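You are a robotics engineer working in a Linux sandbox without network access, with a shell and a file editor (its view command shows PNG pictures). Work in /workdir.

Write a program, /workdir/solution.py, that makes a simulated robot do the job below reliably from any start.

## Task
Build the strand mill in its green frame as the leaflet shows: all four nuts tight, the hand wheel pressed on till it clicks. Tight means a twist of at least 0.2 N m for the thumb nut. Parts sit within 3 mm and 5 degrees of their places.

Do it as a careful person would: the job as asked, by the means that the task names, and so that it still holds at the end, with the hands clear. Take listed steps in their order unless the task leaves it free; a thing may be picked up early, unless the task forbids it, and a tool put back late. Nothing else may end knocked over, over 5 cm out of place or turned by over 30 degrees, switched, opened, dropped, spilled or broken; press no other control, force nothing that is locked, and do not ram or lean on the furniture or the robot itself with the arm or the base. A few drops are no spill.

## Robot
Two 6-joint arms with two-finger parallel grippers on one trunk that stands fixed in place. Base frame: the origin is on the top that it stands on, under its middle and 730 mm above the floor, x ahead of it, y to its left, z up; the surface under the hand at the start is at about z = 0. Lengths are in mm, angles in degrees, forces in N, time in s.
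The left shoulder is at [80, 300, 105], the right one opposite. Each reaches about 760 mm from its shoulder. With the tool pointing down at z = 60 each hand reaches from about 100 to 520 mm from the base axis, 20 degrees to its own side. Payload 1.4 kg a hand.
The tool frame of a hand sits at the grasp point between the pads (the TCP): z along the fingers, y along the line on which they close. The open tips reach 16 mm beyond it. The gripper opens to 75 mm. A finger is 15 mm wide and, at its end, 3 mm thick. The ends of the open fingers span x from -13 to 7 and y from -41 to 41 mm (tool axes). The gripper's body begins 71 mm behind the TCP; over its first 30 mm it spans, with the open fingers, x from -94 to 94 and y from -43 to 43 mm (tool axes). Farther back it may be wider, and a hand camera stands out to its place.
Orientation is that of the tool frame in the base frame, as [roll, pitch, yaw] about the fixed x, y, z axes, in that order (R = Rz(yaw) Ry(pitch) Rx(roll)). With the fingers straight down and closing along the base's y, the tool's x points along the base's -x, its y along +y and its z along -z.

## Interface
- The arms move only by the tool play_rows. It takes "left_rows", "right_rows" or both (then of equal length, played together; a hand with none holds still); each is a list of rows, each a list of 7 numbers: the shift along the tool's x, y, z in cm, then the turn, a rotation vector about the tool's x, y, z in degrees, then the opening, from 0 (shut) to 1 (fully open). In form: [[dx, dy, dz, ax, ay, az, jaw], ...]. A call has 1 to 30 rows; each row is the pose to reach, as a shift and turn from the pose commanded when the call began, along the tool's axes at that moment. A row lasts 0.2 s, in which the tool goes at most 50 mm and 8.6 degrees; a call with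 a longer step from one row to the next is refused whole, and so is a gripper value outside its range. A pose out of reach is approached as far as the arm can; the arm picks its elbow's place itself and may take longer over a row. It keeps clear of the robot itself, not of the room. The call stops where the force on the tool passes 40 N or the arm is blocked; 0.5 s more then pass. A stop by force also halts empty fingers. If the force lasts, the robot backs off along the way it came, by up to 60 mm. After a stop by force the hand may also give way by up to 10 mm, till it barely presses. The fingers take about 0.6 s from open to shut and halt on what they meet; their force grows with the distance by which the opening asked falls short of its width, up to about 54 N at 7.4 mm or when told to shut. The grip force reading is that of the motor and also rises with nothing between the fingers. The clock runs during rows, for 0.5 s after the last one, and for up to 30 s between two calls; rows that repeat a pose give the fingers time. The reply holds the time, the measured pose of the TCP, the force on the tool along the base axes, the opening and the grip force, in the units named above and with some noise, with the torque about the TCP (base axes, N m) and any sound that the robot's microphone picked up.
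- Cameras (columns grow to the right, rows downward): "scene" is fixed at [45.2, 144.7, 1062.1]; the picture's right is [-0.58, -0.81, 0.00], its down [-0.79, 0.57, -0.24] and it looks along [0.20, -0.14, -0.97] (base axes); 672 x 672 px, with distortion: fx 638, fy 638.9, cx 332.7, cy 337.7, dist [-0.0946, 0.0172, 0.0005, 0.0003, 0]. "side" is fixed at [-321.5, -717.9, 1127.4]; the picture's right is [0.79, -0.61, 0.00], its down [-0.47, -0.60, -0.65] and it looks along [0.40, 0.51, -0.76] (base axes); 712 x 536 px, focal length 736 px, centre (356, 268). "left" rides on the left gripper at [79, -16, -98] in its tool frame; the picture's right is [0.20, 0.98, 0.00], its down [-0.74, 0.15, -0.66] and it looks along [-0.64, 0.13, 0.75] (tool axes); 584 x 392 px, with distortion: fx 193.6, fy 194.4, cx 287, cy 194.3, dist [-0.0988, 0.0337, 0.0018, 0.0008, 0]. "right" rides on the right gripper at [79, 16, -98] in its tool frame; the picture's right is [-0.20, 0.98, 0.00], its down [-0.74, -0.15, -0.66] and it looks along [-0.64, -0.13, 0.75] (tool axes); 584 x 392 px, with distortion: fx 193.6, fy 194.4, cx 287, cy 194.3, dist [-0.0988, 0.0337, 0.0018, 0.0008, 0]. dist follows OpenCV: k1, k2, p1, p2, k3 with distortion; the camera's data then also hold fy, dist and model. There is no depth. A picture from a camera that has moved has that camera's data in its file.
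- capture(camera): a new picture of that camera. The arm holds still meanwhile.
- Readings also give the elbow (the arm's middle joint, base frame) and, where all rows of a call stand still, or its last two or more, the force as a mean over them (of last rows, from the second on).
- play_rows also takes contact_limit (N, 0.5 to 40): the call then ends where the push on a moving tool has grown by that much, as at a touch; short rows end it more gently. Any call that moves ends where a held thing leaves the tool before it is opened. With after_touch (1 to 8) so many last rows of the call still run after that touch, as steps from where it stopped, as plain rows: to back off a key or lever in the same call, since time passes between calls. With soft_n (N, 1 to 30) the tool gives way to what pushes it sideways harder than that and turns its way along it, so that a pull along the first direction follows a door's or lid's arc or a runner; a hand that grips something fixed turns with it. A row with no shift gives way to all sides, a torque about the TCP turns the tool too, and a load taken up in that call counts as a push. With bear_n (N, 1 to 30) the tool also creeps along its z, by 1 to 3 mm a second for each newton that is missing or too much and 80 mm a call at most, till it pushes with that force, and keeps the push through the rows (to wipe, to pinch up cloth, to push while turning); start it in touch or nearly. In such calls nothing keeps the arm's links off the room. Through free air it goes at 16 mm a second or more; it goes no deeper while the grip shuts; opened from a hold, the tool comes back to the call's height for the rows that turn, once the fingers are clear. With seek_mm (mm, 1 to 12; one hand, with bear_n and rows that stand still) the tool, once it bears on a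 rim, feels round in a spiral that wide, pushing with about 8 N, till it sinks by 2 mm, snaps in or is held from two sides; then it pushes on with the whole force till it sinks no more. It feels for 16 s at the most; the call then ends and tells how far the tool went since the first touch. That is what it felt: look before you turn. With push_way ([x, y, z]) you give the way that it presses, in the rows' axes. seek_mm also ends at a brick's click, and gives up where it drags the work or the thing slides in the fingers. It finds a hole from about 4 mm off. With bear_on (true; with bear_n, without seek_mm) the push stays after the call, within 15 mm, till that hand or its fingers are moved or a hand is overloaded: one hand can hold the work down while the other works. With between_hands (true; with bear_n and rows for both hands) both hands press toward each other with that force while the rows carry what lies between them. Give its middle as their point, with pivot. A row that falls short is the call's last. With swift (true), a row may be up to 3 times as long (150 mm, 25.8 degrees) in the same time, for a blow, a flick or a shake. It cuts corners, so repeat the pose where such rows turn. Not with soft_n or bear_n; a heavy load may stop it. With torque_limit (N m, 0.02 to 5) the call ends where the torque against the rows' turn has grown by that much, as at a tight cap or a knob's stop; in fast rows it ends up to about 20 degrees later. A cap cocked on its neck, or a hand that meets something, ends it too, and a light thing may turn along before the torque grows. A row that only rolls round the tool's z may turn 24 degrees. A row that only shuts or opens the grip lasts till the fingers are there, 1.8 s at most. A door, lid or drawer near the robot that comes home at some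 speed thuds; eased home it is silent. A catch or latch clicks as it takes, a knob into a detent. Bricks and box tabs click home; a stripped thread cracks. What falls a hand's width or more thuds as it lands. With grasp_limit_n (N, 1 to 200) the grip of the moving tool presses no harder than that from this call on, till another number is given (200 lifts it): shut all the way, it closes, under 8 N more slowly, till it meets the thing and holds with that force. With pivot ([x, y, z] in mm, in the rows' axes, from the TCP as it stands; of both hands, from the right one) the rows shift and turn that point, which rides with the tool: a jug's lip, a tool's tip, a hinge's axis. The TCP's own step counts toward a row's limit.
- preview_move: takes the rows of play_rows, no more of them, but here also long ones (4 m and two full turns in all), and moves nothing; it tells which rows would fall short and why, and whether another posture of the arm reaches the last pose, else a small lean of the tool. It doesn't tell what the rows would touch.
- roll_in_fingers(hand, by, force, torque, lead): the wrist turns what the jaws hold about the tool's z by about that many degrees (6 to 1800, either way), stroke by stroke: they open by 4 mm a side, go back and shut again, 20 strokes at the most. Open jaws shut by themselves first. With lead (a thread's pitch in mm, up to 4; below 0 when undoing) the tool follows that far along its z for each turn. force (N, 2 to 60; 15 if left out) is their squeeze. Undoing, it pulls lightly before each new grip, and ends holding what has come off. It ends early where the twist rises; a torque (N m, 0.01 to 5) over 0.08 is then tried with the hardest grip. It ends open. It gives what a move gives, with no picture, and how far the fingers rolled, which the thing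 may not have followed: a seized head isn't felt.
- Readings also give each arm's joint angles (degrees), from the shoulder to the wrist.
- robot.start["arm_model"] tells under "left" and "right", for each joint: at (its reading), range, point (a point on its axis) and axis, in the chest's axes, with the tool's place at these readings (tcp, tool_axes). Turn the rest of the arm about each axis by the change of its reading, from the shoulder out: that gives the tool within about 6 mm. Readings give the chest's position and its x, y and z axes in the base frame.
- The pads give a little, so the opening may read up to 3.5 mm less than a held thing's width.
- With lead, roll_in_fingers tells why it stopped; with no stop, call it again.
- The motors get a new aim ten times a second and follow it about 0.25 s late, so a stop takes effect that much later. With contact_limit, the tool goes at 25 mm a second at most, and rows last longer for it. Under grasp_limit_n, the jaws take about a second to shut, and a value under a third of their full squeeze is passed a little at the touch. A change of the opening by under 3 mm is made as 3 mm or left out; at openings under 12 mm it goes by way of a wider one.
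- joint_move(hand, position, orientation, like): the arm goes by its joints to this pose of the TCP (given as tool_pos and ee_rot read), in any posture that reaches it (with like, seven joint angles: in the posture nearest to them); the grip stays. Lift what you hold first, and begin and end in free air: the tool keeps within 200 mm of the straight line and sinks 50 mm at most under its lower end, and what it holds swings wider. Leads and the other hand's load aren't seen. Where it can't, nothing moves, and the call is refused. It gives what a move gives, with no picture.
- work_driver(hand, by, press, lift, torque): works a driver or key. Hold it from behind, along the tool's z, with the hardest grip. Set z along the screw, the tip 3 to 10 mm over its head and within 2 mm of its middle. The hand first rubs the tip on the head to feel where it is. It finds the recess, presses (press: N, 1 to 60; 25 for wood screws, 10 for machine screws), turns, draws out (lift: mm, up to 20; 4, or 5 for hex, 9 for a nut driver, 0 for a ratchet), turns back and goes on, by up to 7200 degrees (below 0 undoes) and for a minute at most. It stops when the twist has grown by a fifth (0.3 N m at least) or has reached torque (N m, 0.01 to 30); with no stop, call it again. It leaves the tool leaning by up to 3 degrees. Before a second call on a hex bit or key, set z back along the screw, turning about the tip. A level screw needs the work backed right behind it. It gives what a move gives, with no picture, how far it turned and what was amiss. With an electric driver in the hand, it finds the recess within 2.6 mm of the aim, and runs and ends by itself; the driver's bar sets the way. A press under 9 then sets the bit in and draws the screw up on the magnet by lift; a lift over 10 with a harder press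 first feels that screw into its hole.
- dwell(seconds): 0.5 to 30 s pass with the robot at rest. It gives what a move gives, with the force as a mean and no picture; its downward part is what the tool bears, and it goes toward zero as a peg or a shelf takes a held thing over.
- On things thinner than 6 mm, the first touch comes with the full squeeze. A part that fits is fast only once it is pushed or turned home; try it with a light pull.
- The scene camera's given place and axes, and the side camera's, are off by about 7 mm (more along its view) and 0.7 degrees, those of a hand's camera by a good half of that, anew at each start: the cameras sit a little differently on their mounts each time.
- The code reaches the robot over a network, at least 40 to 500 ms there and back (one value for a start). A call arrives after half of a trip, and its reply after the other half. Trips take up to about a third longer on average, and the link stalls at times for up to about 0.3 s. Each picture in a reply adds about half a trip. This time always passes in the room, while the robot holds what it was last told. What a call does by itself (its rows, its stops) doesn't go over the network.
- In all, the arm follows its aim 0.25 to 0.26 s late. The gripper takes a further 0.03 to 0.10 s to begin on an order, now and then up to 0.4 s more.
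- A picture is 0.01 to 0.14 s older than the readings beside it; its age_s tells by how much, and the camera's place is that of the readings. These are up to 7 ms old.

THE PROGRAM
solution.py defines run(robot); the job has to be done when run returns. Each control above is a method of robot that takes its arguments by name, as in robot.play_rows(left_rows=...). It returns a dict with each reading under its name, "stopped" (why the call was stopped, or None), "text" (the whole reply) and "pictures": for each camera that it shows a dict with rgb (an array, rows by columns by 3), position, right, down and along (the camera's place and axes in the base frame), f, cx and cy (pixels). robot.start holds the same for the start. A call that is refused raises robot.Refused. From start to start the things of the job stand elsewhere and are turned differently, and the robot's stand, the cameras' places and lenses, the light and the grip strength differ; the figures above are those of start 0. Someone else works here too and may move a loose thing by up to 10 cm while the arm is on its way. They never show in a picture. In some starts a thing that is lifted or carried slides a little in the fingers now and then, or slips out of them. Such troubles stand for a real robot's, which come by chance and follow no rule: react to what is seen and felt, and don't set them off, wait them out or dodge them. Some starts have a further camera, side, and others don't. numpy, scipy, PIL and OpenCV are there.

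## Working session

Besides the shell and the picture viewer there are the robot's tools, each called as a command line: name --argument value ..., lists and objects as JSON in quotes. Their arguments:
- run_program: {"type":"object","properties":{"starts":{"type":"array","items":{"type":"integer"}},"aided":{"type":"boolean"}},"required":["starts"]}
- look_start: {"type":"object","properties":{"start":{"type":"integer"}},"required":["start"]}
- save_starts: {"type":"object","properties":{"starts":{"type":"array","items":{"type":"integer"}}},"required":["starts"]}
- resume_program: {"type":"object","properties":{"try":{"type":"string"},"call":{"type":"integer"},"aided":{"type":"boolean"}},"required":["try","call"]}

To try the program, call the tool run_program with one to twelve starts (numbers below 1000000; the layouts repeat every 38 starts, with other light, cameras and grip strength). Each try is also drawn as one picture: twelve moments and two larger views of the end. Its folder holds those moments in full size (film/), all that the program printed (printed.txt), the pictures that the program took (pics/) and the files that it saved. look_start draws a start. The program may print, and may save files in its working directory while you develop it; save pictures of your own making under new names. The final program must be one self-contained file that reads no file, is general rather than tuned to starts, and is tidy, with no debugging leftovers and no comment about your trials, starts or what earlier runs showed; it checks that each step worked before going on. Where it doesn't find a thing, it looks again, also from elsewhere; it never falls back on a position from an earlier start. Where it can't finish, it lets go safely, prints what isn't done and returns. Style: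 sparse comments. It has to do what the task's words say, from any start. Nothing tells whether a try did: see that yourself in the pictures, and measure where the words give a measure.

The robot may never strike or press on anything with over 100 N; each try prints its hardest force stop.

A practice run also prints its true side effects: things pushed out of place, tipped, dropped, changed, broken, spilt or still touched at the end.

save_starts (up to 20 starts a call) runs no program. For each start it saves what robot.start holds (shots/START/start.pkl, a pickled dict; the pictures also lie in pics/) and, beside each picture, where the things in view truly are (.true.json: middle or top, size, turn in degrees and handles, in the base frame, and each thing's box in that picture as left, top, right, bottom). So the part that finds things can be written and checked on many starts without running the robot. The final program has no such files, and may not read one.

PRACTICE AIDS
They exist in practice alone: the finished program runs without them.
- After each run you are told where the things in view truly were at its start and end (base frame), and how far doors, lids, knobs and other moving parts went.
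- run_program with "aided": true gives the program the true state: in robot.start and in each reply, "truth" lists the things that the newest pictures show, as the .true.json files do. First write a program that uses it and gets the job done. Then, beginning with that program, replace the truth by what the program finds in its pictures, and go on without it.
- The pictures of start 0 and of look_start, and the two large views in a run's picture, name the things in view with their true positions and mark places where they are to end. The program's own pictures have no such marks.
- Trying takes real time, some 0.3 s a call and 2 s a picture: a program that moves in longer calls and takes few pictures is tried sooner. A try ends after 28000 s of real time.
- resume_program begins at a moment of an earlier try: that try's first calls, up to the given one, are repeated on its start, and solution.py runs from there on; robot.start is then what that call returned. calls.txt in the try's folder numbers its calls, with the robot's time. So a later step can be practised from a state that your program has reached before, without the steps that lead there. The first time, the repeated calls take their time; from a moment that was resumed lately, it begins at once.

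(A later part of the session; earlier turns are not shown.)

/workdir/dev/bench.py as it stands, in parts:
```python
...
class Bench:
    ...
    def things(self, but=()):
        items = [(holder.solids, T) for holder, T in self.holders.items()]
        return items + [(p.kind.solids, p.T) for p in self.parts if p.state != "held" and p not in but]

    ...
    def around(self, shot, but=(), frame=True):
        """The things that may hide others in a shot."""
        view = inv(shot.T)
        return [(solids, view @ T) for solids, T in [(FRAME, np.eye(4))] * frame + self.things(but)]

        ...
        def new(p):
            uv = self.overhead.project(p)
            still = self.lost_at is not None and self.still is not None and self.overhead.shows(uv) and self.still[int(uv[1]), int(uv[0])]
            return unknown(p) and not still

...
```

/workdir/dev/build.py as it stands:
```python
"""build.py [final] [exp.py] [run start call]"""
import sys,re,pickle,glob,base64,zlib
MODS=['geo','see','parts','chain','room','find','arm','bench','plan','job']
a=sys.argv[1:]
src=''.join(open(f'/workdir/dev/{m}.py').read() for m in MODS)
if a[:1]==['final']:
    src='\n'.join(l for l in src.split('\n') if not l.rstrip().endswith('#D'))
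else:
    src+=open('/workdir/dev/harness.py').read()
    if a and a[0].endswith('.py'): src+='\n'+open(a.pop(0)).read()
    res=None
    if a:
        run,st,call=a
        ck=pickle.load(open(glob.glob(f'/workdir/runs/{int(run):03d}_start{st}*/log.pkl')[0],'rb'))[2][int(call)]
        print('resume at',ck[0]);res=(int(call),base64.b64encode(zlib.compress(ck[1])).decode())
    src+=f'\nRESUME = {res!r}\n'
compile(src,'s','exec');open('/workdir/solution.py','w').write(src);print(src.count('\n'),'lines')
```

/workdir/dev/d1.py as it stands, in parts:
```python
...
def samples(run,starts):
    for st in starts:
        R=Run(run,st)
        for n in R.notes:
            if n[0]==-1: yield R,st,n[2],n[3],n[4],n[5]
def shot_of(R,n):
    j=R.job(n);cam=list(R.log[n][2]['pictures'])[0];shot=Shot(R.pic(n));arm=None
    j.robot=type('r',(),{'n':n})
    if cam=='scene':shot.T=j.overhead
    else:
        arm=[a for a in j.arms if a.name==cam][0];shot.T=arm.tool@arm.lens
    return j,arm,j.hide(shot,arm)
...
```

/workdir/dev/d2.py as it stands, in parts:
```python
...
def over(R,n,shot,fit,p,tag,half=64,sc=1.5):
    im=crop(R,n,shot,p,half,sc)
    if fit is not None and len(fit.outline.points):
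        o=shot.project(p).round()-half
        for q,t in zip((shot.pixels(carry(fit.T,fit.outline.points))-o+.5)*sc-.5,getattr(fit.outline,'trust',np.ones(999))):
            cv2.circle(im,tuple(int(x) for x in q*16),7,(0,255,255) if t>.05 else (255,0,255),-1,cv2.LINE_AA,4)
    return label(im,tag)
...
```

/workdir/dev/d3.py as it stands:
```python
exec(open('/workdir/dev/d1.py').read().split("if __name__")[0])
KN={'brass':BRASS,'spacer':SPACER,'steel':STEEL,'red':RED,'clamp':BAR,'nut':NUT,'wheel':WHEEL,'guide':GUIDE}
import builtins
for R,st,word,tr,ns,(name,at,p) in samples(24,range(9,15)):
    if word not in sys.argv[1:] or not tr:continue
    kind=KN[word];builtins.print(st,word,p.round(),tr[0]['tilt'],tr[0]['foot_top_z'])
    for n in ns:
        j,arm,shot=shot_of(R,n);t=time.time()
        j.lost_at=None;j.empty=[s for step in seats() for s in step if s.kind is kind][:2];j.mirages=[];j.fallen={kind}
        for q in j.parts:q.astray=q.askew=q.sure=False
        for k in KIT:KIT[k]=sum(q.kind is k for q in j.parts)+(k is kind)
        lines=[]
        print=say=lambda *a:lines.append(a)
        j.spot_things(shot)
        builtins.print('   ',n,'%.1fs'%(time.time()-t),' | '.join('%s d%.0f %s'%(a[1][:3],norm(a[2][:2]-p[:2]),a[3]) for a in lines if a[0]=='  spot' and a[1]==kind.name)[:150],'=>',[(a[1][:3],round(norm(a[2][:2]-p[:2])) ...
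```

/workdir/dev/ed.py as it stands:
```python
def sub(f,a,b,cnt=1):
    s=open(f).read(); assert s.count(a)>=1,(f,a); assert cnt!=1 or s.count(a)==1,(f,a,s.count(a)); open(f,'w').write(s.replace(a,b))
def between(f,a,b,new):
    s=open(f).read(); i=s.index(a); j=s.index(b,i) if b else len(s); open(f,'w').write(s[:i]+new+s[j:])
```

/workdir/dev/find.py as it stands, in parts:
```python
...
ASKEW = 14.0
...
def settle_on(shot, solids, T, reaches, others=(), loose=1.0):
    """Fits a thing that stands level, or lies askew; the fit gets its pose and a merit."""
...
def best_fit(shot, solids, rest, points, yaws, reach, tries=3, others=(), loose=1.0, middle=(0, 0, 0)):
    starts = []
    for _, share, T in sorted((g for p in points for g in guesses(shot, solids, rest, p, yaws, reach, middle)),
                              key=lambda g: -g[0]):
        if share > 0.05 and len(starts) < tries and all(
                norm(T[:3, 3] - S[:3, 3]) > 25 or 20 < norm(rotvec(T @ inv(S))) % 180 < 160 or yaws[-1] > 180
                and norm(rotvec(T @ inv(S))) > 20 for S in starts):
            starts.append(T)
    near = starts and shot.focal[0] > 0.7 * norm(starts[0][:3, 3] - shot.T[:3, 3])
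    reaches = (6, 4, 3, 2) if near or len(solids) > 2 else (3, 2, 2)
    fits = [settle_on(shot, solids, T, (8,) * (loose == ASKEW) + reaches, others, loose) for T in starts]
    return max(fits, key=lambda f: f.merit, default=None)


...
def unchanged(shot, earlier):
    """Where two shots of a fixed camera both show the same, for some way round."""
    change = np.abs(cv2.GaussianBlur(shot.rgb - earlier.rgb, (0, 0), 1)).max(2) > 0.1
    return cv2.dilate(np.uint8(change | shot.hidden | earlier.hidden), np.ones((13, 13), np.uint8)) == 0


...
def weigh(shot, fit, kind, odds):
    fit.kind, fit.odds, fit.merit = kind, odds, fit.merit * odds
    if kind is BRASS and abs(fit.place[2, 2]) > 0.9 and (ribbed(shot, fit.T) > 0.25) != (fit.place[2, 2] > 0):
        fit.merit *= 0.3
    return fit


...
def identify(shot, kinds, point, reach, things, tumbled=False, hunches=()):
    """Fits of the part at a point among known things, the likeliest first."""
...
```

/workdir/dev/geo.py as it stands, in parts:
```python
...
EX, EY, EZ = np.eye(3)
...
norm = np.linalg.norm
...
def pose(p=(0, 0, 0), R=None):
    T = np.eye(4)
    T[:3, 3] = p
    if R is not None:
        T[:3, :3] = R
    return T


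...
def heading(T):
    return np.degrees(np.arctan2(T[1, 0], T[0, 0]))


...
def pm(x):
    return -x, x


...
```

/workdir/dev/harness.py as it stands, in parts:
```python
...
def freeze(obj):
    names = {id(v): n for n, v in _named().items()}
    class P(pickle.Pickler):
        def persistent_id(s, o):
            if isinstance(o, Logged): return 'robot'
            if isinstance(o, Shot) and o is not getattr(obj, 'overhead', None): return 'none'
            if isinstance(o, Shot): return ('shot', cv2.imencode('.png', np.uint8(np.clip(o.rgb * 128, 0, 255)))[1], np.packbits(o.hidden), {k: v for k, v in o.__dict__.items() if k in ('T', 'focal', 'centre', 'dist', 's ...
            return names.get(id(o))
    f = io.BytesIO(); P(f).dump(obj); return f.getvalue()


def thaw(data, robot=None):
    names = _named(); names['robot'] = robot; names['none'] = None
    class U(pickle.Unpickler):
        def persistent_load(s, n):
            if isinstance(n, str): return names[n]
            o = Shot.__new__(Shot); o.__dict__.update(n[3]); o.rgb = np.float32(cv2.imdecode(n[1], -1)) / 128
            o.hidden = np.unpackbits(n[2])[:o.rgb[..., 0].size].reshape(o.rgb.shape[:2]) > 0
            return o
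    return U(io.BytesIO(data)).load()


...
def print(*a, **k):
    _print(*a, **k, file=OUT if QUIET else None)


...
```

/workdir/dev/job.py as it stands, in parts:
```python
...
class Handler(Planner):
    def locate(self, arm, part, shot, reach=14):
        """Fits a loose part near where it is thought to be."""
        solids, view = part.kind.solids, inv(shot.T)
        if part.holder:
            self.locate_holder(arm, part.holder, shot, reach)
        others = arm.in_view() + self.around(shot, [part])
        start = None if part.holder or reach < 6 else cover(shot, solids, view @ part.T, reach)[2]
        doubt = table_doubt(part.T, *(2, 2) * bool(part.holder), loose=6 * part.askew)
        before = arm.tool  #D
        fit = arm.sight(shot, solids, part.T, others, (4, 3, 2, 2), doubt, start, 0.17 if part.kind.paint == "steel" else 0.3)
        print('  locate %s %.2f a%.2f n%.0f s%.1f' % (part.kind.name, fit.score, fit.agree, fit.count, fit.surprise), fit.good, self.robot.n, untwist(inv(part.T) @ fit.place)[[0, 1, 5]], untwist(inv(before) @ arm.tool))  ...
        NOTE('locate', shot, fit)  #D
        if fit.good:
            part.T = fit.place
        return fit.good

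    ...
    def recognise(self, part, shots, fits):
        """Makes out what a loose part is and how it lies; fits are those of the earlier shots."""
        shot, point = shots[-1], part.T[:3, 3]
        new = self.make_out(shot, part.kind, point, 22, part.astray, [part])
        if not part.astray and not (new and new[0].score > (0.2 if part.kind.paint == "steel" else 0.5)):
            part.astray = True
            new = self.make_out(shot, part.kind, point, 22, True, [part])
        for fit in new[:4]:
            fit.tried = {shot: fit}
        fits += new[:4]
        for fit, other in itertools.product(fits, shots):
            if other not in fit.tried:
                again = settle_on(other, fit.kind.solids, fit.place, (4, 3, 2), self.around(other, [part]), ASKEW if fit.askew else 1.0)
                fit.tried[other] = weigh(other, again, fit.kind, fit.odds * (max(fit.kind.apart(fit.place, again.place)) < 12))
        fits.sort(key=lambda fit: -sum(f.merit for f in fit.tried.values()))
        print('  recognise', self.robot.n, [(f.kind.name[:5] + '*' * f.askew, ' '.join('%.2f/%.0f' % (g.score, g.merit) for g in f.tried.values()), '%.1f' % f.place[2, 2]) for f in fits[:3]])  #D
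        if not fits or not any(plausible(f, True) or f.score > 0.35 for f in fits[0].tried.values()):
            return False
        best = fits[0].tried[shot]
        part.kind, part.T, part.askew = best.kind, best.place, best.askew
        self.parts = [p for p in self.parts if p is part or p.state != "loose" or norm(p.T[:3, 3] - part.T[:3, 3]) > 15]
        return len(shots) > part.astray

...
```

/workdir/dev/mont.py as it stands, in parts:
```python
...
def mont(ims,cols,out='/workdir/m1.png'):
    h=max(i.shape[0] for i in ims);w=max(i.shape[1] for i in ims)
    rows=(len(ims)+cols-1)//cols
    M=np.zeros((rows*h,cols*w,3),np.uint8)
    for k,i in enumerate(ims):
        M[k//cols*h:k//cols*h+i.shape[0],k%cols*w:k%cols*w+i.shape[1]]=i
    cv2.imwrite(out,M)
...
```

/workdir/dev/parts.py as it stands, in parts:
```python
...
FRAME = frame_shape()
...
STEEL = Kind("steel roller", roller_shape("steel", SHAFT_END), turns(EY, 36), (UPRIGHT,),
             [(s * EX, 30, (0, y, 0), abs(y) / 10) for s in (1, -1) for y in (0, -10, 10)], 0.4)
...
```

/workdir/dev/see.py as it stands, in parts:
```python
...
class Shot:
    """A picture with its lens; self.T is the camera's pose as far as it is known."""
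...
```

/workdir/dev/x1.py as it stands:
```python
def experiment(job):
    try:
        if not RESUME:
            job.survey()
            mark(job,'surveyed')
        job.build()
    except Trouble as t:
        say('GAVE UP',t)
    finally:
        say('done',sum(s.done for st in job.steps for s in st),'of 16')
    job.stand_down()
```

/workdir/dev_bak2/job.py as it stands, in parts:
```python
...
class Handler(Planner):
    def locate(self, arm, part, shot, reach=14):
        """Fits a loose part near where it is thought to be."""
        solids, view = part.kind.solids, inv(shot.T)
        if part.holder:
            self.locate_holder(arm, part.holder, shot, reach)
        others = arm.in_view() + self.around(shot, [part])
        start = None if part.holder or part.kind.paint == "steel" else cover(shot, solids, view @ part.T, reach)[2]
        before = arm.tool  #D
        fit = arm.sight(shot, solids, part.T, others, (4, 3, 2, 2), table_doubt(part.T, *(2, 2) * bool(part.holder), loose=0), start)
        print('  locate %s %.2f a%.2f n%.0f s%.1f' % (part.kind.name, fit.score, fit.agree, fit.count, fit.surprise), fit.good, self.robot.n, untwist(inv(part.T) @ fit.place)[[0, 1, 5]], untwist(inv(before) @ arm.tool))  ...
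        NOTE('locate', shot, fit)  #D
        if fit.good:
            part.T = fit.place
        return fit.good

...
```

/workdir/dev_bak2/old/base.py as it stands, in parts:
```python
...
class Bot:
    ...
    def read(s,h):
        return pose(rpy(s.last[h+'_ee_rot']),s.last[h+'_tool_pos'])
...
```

```bash
cd /workdir/dev; python3 - <<'E'
from ed import *
sub('harness.py',"cv2.imencode('.png', np.uint8(np.clip(o.rgb * 128, 0, 255)))[1]","cv2.imencode('.jpg', np.uint8(np.clip(o.rgb * 128, 0, 255)), [cv2.IMWRITE_JPEG_QUALITY, 93])[1]")
sub('harness.py'," if KEEP else 'none'","")
sub('harness.py',"return f.getvalue()","return zlib.compress(f.getvalue(), 1)")
sub('harness.py',"    return U(io.BytesIO(data)).load()","    return U(io.BytesIO(zlib.decompress(data) if data[:1] == b'x' else data)).load()")
sub('d1.py',"if cam=='scene':shot.T=j.overhead","if cam=='scene':shot.T=getattr(j.overhead,'T') if isinstance(j.overhead,Shot) else j.overhead")
sub('d3.py',"        lines=[]\n","""        lines=[]
        prev=[m for m,(nm,k,r) in R.log.items() if nm=='capture' and k['camera']=='scene' and m<ns[0]][-1]
        if n==ns[0]:
            ref=Shot(R.pic(prev));ref.T=shot.T;ref.hidden=shot.hidden;still=unchanged(shot,ref)
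        j.overhead=ref;j.still=still;j.lost_at=p
        cc=collections.Counter
""")
sub('d3.py',"import builtins","import builtins,collections")
sub('d3.py',"""' | '.join('%s d%.0f %s'%(a[1][:3],norm(a[2][:2]-p[:2]),a[3]) for a in lines if a[0]=='  spot' and a[1]==kind.name)[:150]""","""' | '.join(dict.fromkeys('d%.0f %s'%(norm(a[2][:2]-p[:2]),a[3]) for a in lines if a[0]=='  spot' and a[1]==kind.name))[:90]""")
E
timeout 550 python3 d3.py clamp steel
```

```text
9 clamp [42. 31. 16.] 0 [12.0, 20.0]
    83 2.4s d13 m13 s0.70 h0.89 | d13 m12 s0.66 h0.90 | d199 m6 s0.28 h0.30 | d125 m1 s0.16 h0.18 | d3 => [('cla', 13)]
9 clamp [ 11.  53. 133.] 0 [129.0, 137.0]
    112 2.4s d15 m51 s0.79 h0.92 | d230 m1 s0.32 h0.33 | d312 m1 s0.17 h0.27 | d296 m0 s0.14 h0.06 | d1 => [('cla', 15)]
9 steel [ 56. 132.  15.] 91 [-7.0, 38.0]
    183 1.6s d25 m26 s0.33 h0.70 | d472 m8 s0.20 h0.14 | d125 m3 s0.20 h0.23 | d396 m0 s0.04 h0.22 | d2 => [('ste', 25)]
    185 2.5s d46 m16 s0.18 h0.41 | d9 m14 s0.18 h0.44 | d94 m5 s0.20 h0.25 | d216 m2 s0.20 h0.19 => [('ste', 46)]
    187 2.2s d43 m17 s0.19 h0.32 | d21 m10 s0.16 h0.47 | d61 m1 s0.13 h0.44 => []
    189 2.4s d24 m11 s0.16 h0.51 | d24 m11 s0.22 h0.30 | d52 m7 s0.21 h0.33 => []
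10 clamp [  18. -221.   18.] 0 [14.0, 22.0]
    67 2.8s d14 m40 s0.60 h0.52 | d368 m9 s0.40 h0.07 | d364 m4 s0.19 h0.12 | d235 m1 s0.24 h0.24 | d9 => [('cla', 14)]
    69 1.5s d17 m56 s0.60 h0.75 | d17 m35 s0.40 h0.71 => [('cla', 17)]
    71 1.5s d13 m62 s0.56 h0.48 => [('cla', 13)]
    73 1.7s d14 m95 s0.57 h0.69 => [('cla', 14)]
10 clamp [ 125. -175.    4.] 0 [0.0, 8.0]
    92 3.2s d102 m28 s0.49 h0.65 | d13 m21 s0.37 h0.58 | d264 m7 s0.22 h0.20 | d451 m3 s0.17 h0.13 | d => [('cla', 102)]
    94 2.9s d13 m48 s0.48 h0.66 | d102 m40 s0.58 h0.78 | d66 m0 s0.02 h0.12 => [('cla', 13)]
    96 2.5s d13 m38 s0.37 h0.60 | d102 m28 s0.48 h0.66 => [('cla', 13)]
    98 4.9s d14 m40 s0.37 h0.51 | d14 m35 s0.38 h0.52 | d102 m25 s0.35 h0.57 | d63 m0 s0.04 h0.22 => [('cla', 14)]
10 steel [-91. 320.  25.] 90 [7.0, 43.0]
    173 1.3s d17 m42 s0.43 h0.55 | d392 m4 s0.18 h0.09 | d851 m4 s0.17 h0.10 | d337 m0 s0.06 h0.09 => [('ste', 17)]
    175 1.1s d20 m70 s0.42 h0.64 | d336 m1 s0.42 h0.03 => [('ste', 20)]
    177 0.7s d21 m60 s0.41 h0.77 => [('ste', 21)]
    179 1.1s d19 m86 s0.42 h0.71 | d333 m1 s0.29 h0.03 => [('ste', 19)]
11 clamp [  19. -149.   18.] 0 [14.0, 22.0]
    69 3.2s d67 m30 s0.46 h0.59 | d388 m13 s0.32 h0.13 | d400 m8 s0.19 h0.24 | d94 m5 s0.17 h0.18 | d2 => [('cla', 67)]
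    71 2.7s d66 m32 s0.45 h0.32 | d69 m28 s0.41 h0.60 | d69 m27 s0.37 h0.61 | d197 m1 s0.19 h0.56 => [('cla', 69)]
    73 2.7s d66 m59 s0.51 h0.72 | d104 m4 s0.16 h0.23 => [('cla', 66)]
    75 2.7s d66 m42 s0.49 h0.64 | d64 m26 s0.33 h0.20 | d77 m20 s0.34 h0.42 | d11922 m0 s0.00 h0.09 => [('cla', 66)]
11 clamp [ -73. -126.    4.] 0 [0.0, 8.0]
    95 3.9s d14 m27 s0.39 h0.75 | d141 m25 s0.56 h0.48 | d139 m25 s0.43 h0.66 | d335 m11 s0.31 h0.11 | => [('cla', 14)]
    97 3.4s d139 m44 s0.61 h0.38 | d14 m42 s0.39 h0.57 | d17 m35 s0.35 h0.75 | d62 m0 s0.17 h0.06 | d1 => [('cla', 139)]
    99 3.3s d16 m37 s0.33 h0.70 | d15 m30 s0.29 h0.64 | d144 m20 s0.37 h0.36 | d57 m6 s0.22 h0.12 | d4 => [('cla', 16)]
    101 3.9s d138 m48 s0.67 h0.44 | d14 m36 s0.35 h0.48 | d21 m36 s0.32 h0.55 | d17 m28 s0.30 h0.54 | d => [('cla', 14)]
11 steel [-89. 333.  25.] 90 [7.0, 43.0]
    165 2.4s d9 m79 s0.69 h0.66 | d249 m16 s0.22 h0.22 | d378 m14 s0.27 h0.37 | d487 m10 s0.25 h0.35 |  => [('ste', 9)]
    167 1.5s d10 m143 s0.71 h0.66 | d341 m2 s0.31 h0.08 => [('ste', 10)]
    169 1.5s d9 m144 s0.74 h0.72 | d237 m0 s0.01 h0.22 | d344 m0 s0.00 h0.00 => [('ste', 9)]
    171 1.4s d9 m177 s0.71 h0.74 => [('ste', 9)]
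13 clamp [  24. -185.   18.] 0 [14.0, 22.0]
    68 2.4s d18 m40 s0.67 h0.50 | d709 m12 s0.26 h0.18 | d151 m2 s0.25 h0.31 | d362 m1 s0.15 h0.13 | d => [('cla', 18)]
    70 2.4s d17 m64 s0.66 h0.55 | d18 m61 s0.66 h0.55 | d18 m13 s0.26 h0.27 | d542 m0 s0.03 h0.15 => [('cla', 17)]
    72 2.4s d13 m23 s0.38 h0.51 | d17 m21 s0.49 h0.62 | d10 m19 s0.34 h0.40 | d234 m0 s0.35 h0.00 => [('cla', 13)]
    74 3.0s d19 m77 s0.60 h0.76 | d20 m54 s0.54 h0.66 | d28 m25 s0.30 h0.28 | d51 m3 s0.20 h0.22 => [('cla', 19)]
13 clamp [-22. -16.  21.] 90 [12.0, 30.0]
    93 2.9s d192 m37 s0.63 h0.50 | d538 m10 s0.24 h0.19 | d81 m3 s0.32 h0.31 | d69 m1 s0.15 h0.25 | d2 => []
    95 2.5s d39 m12 s0.35 h0.09 | d162 m10 s0.26 h0.25 | d202 m8 s0.25 h0.19 | d161 m2 s0.14 h0.19 | d => []
    97 3.4s d87 m19 s0.30 h0.21 | d66 m8 s0.23 h0.20 | d141 m4 s0.18 h0.15 | d303 m3 s0.16 h0.25 | d17 => []
    99 2.4s d65 m6 s0.22 h0.19 | d93 m2 s0.33 h0.17 | d169 m2 s0.36 h0.30 | d189 m0 s0.15 h0.33 => []
13 steel [ 16. 220.  15.] 90 [-3.0, 34.0]
    170 3.3s d5 m26 s0.29 h0.64 | d209 m13 s0.19 h0.45 | d263 m8 s0.17 h0.28 | d390 m5 s0.15 h0.17 | d3 => [('ste', 5)]
    172 2.1s d9 m23 s0.33 h0.54 | d351 m1 s0.43 h0.19 | d85 m0 s0.12 h0.23 | d88 m0 s0.03 h0.17 => [('ste', 9)]
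    174 2.8s d24 m7 s0.15 h0.43 | d73 m2 s0.14 h0.35 | d50 m0 s0.12 h0.47 | d69 m0 s0.08 h0.33 => []
    176 2.3s d48 m8 s0.20 h0.35 | d17 m2 s0.14 h0.40 | d37 m0 s0.09 h0.29 | d222 m-0 s0.00 h-0.00 => [('ste', 48)]
14 clamp [  32. -212.   18.] 0 [14.0, 22.0]
    66 1.4s d2 m70 s0.87 h0.99 | d274 m12 s0.23 h0.17 | d179 m0 s0.20 h0.02 | d308 m0 s0.07 h0.25 => [('cla', 2)]
    68 1.3s d6 m5 s0.17 h0.50 => [('cla', 6)]
    70 0.7s d2 m53 s0.53 h0.63 => [('cla', 2)]
    72 1.3s d9 m8 s0.20 h0.52 => [('cla', 9)]
14 clamp [ 129. -217.    4.] 180 [0.0, 8.0]
    93 2.4s d99 m46 s0.86 h0.92 | d2 m40 s0.48 h0.81 | d304 m13 s0.24 h0.21 | d794 m2 s0.43 h0.03 | d4 => [('cla', 99)]
    95 3.5s d7 m31 s0.32 h0.52 | d97 m20 s0.29 h0.38 | d16 m17 s0.24 h0.20 | d77 m0 s0.04 h0.18 => [('cla', 7)]
    97 2.8s d98 m26 s0.29 h0.43 => []
    99 2.7s d104 m15 s0.21 h0.19 | d28 m2 s0.14 h0.14 => []
14 steel [-205. -157.   15.] 90 [-2.0, 32.0]
    168 1.2s d11 m26 s0.30 h0.63 | d480 m1 s0.13 h0.14 | d64 m0 s0.10 h0.30 | d293 m0 s0.06 h0.09 => [('ste', 11)]
    170 1.4s d11 m18 s0.19 h0.55 | d11 m8 s0.15 h0.40 | d19 m1 s0.12 h0.41 | d70 m0 s0.00 h0.18 => [('ste', 11)]
    172 1.6s d11 m12 s0.16 h0.54 | d55 m6 s0.14 h0.40 | d12 m0 s0.08 h0.32 | d51 m0 s0.06 h0.07 => []
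    174 1.7s d11 m44 s0.26 h0.61 | d35 m2 s0.13 h0.35 | d9 m0 s0.08 h0.34 | d70 m0 s0.02 h0.03 => [('ste', 11)]
```

```bash
cd /workdir/dev; cat > d5.py <<'E'
exec(open('/workdir/dev/d2.py').read().split("ims=[]")[0])
ims=[]
for R,st,word,tr,ns,(name,at,p) in samples(24,(9,13,14)):
    if word!='steel':continue
    for n in ns[1:]:
        j,arm,shot=shot_of(R,n)
        fits=identify(shot,[STEEL],p,25,[(FRAME,np.eye(4))]+j.things(),True,())
        f=fits[0];print(st,n,'m%.0f s%.2f a%.2f h%.2f'%(f.merit,f.score,f.agree,f.share),f.place[:3,3],heading(f.place),f.askew)
        ims.append(over(R,n,shot,f,p,f'{st} {n}',88,3))
mont(ims,3)
E
python3 d5.py
```

```text
9 185 m39 s0.27 a0.71 h0.55 [ 42.28 111.33  15.  ] 132.02016070134044 False
9 187 m83 s0.40 a0.80 h0.44 [ 36.14 115.71  15.  ] 131.74118163304223 False
9 189 m2 s0.13 a0.41 h0.47 [ 42.36 111.86  12.  ] 135.5085632928461 True
13 172 m23 s0.33 a0.72 h0.54 [ 24.49 217.35  15.  ] -6.136791730175263 False
13 174 m2 s0.15 a0.51 h0.47 [ 26.42 215.21  22.42] -16.52273445316512 True
13 176 m27 s0.35 a0.73 h0.55 [ 25.34 216.15  15.  ] -6.1477019461962366 False
14 170 m18 s0.19 a0.54 h0.55 [-194.74 -154.86   15.  ] -56.96217699315038 False
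14 172 m37 s0.24 a0.80 h0.54 [-194.55 -156.41   15.  ] -59.56006891575173 False
14 174 m44 s0.26 a0.80 h0.61 [-194.72 -156.12   15.  ] -59.68727166559524 False
```

View /workdir/m1.png

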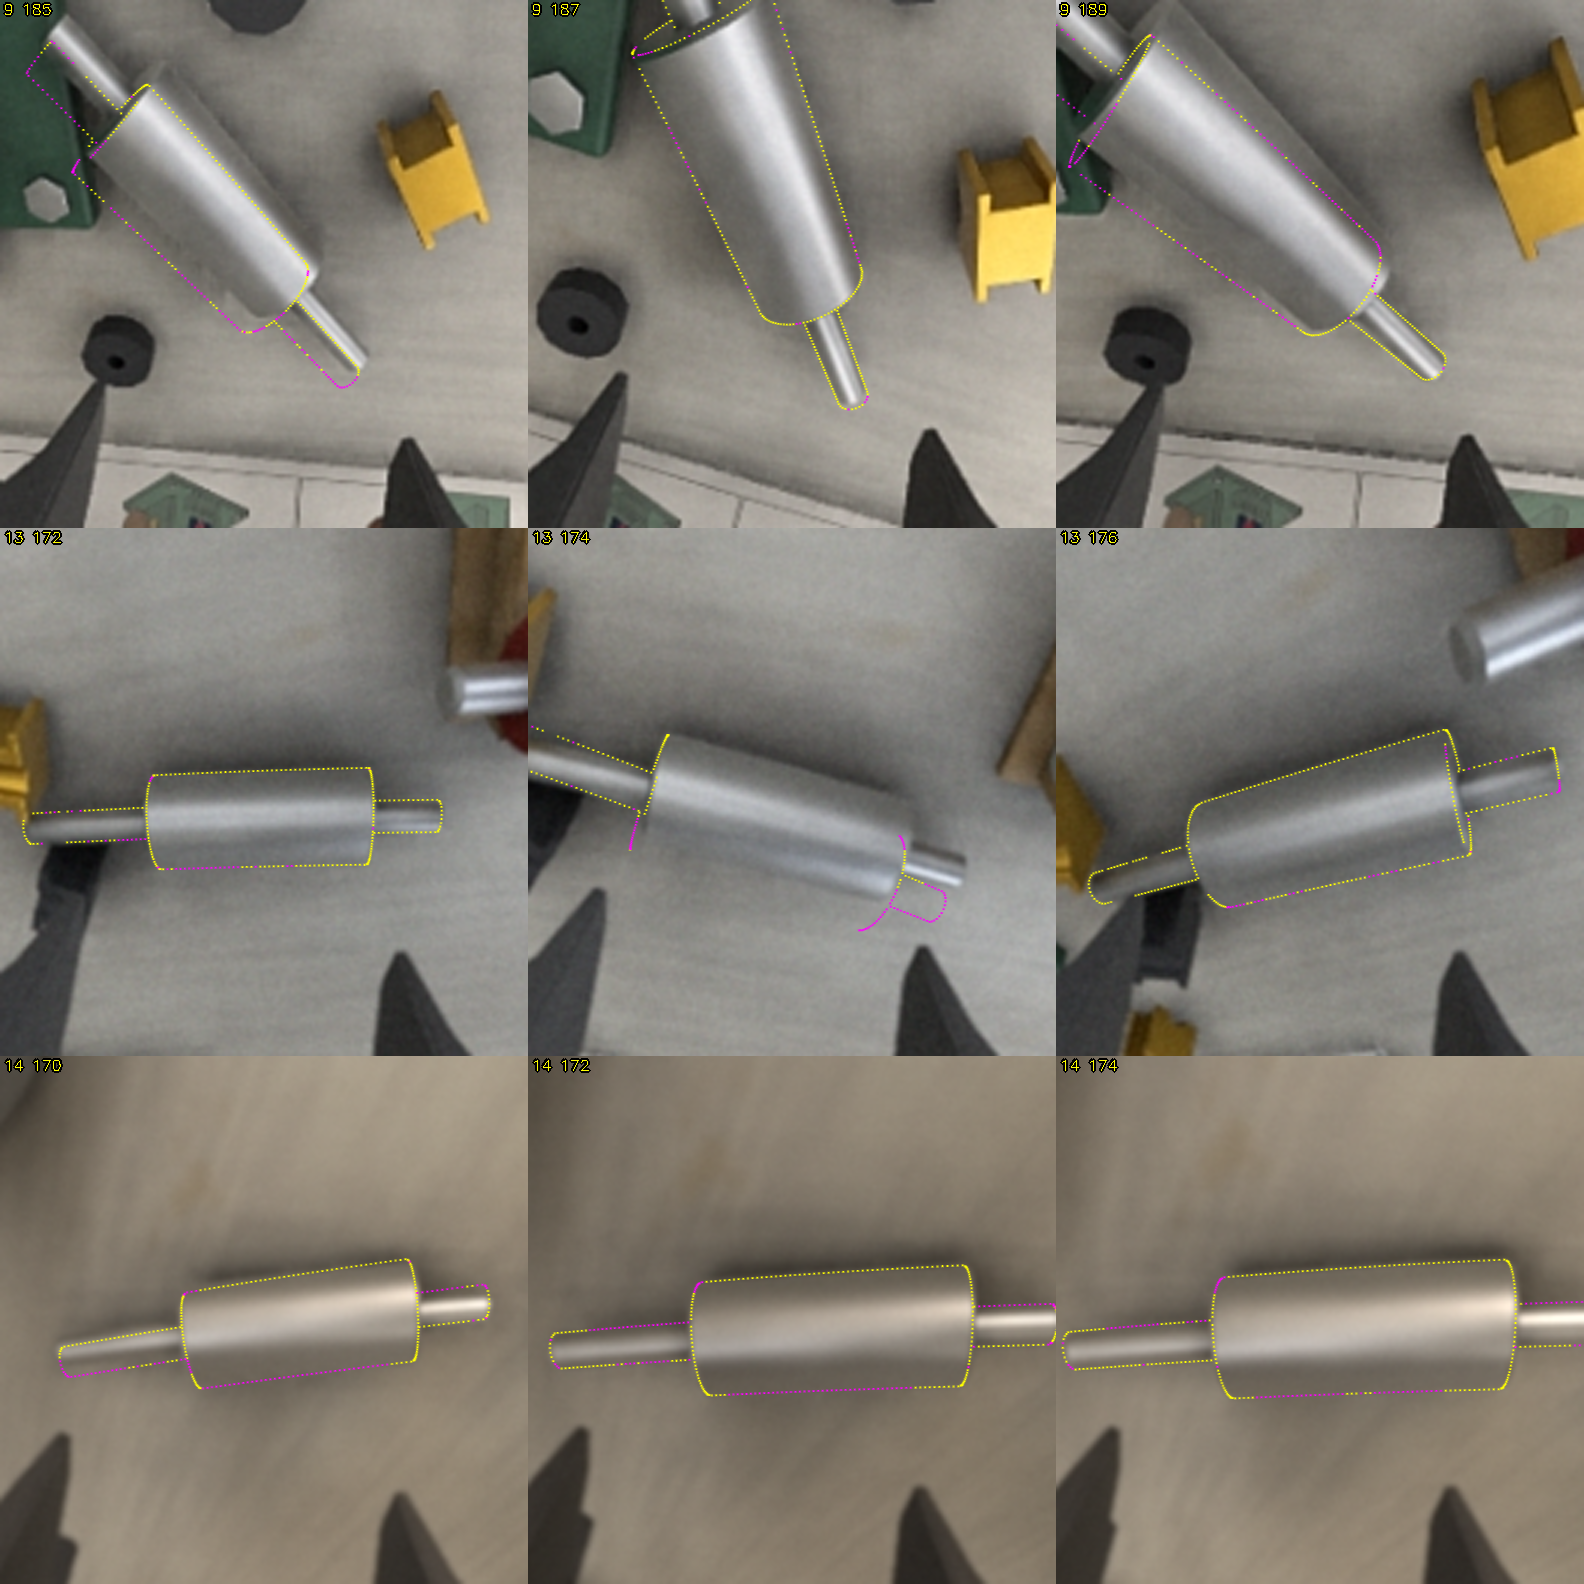

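```bash
cd /workdir/dev; python3 - <<'E'
from ed import *
sub('find.py','''    near = starts and shot''','''    if solids is STEEL.solids:  # its bright stripe may pass for an edge
        starts += [T @ pose(EX * x) for T in starts[:2] for x in pm(7)]
    near = starts and shot''')
J='job.py'
sub(J,'''start = None if part.holder or reach < 6 else cover''','''start = None if part.holder or part.kind.paint == "steel" else cover''')
sub(J,'''        for fit in new[:4]:
            fit.tried = {shot: fit}
        fits += new[:4]
''','''        same = settle_on(shot, part.kind.solids, part.T, (8, 6, 4, 3, 2), self.around(shot, [part]), ASKEW if part.askew else 1.0)
        for fit in new[:4] + [weigh(shot, same, part.kind, 0.6)]:
            fit.tried = {shot: fit}
            fits.append(fit)
''')
sub(J,'''        if not fits or not any(plausible''','''        if not any(plausible''')
E
python3 d5.py; python3 build.py x1.py
```

```text
9 185 m70 s0.39 a0.70 h0.54 [ 36.61 115.97  15.  ] 131.61251991237827 False
9 187 m83 s0.40 a0.80 h0.44 [ 36.14 115.71  15.  ] 131.74118163304223 False
9 189 m99 s0.47 a0.83 h0.70 [ 36.   115.6   14.89] 131.06188262403523 True
13 172 m23 s0.33 a0.72 h0.54 [ 24.49 217.35  15.  ] -6.136791730175263 False
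13 174 m11 s0.16 a0.55 h0.36 [  7.46 241.66  27.07] 179.19186624576503 True
13 176 m27 s0.35 a0.73 h0.55 [ 25.34 216.15  15.  ] -6.1477019461962366 False
14 170 m21 s0.20 a0.68 h0.59 [-191.02 -161.87   15.  ] -60.01854509658583 False
14 172 m37 s0.24 a0.80 h0.54 [-194.55 -156.41   15.  ] -59.56006891575173 False
14 174 m44 s0.26 a0.80 h0.61 [-194.72 -156.12   15.  ] -59.68727166559524 False
2246 lines
```

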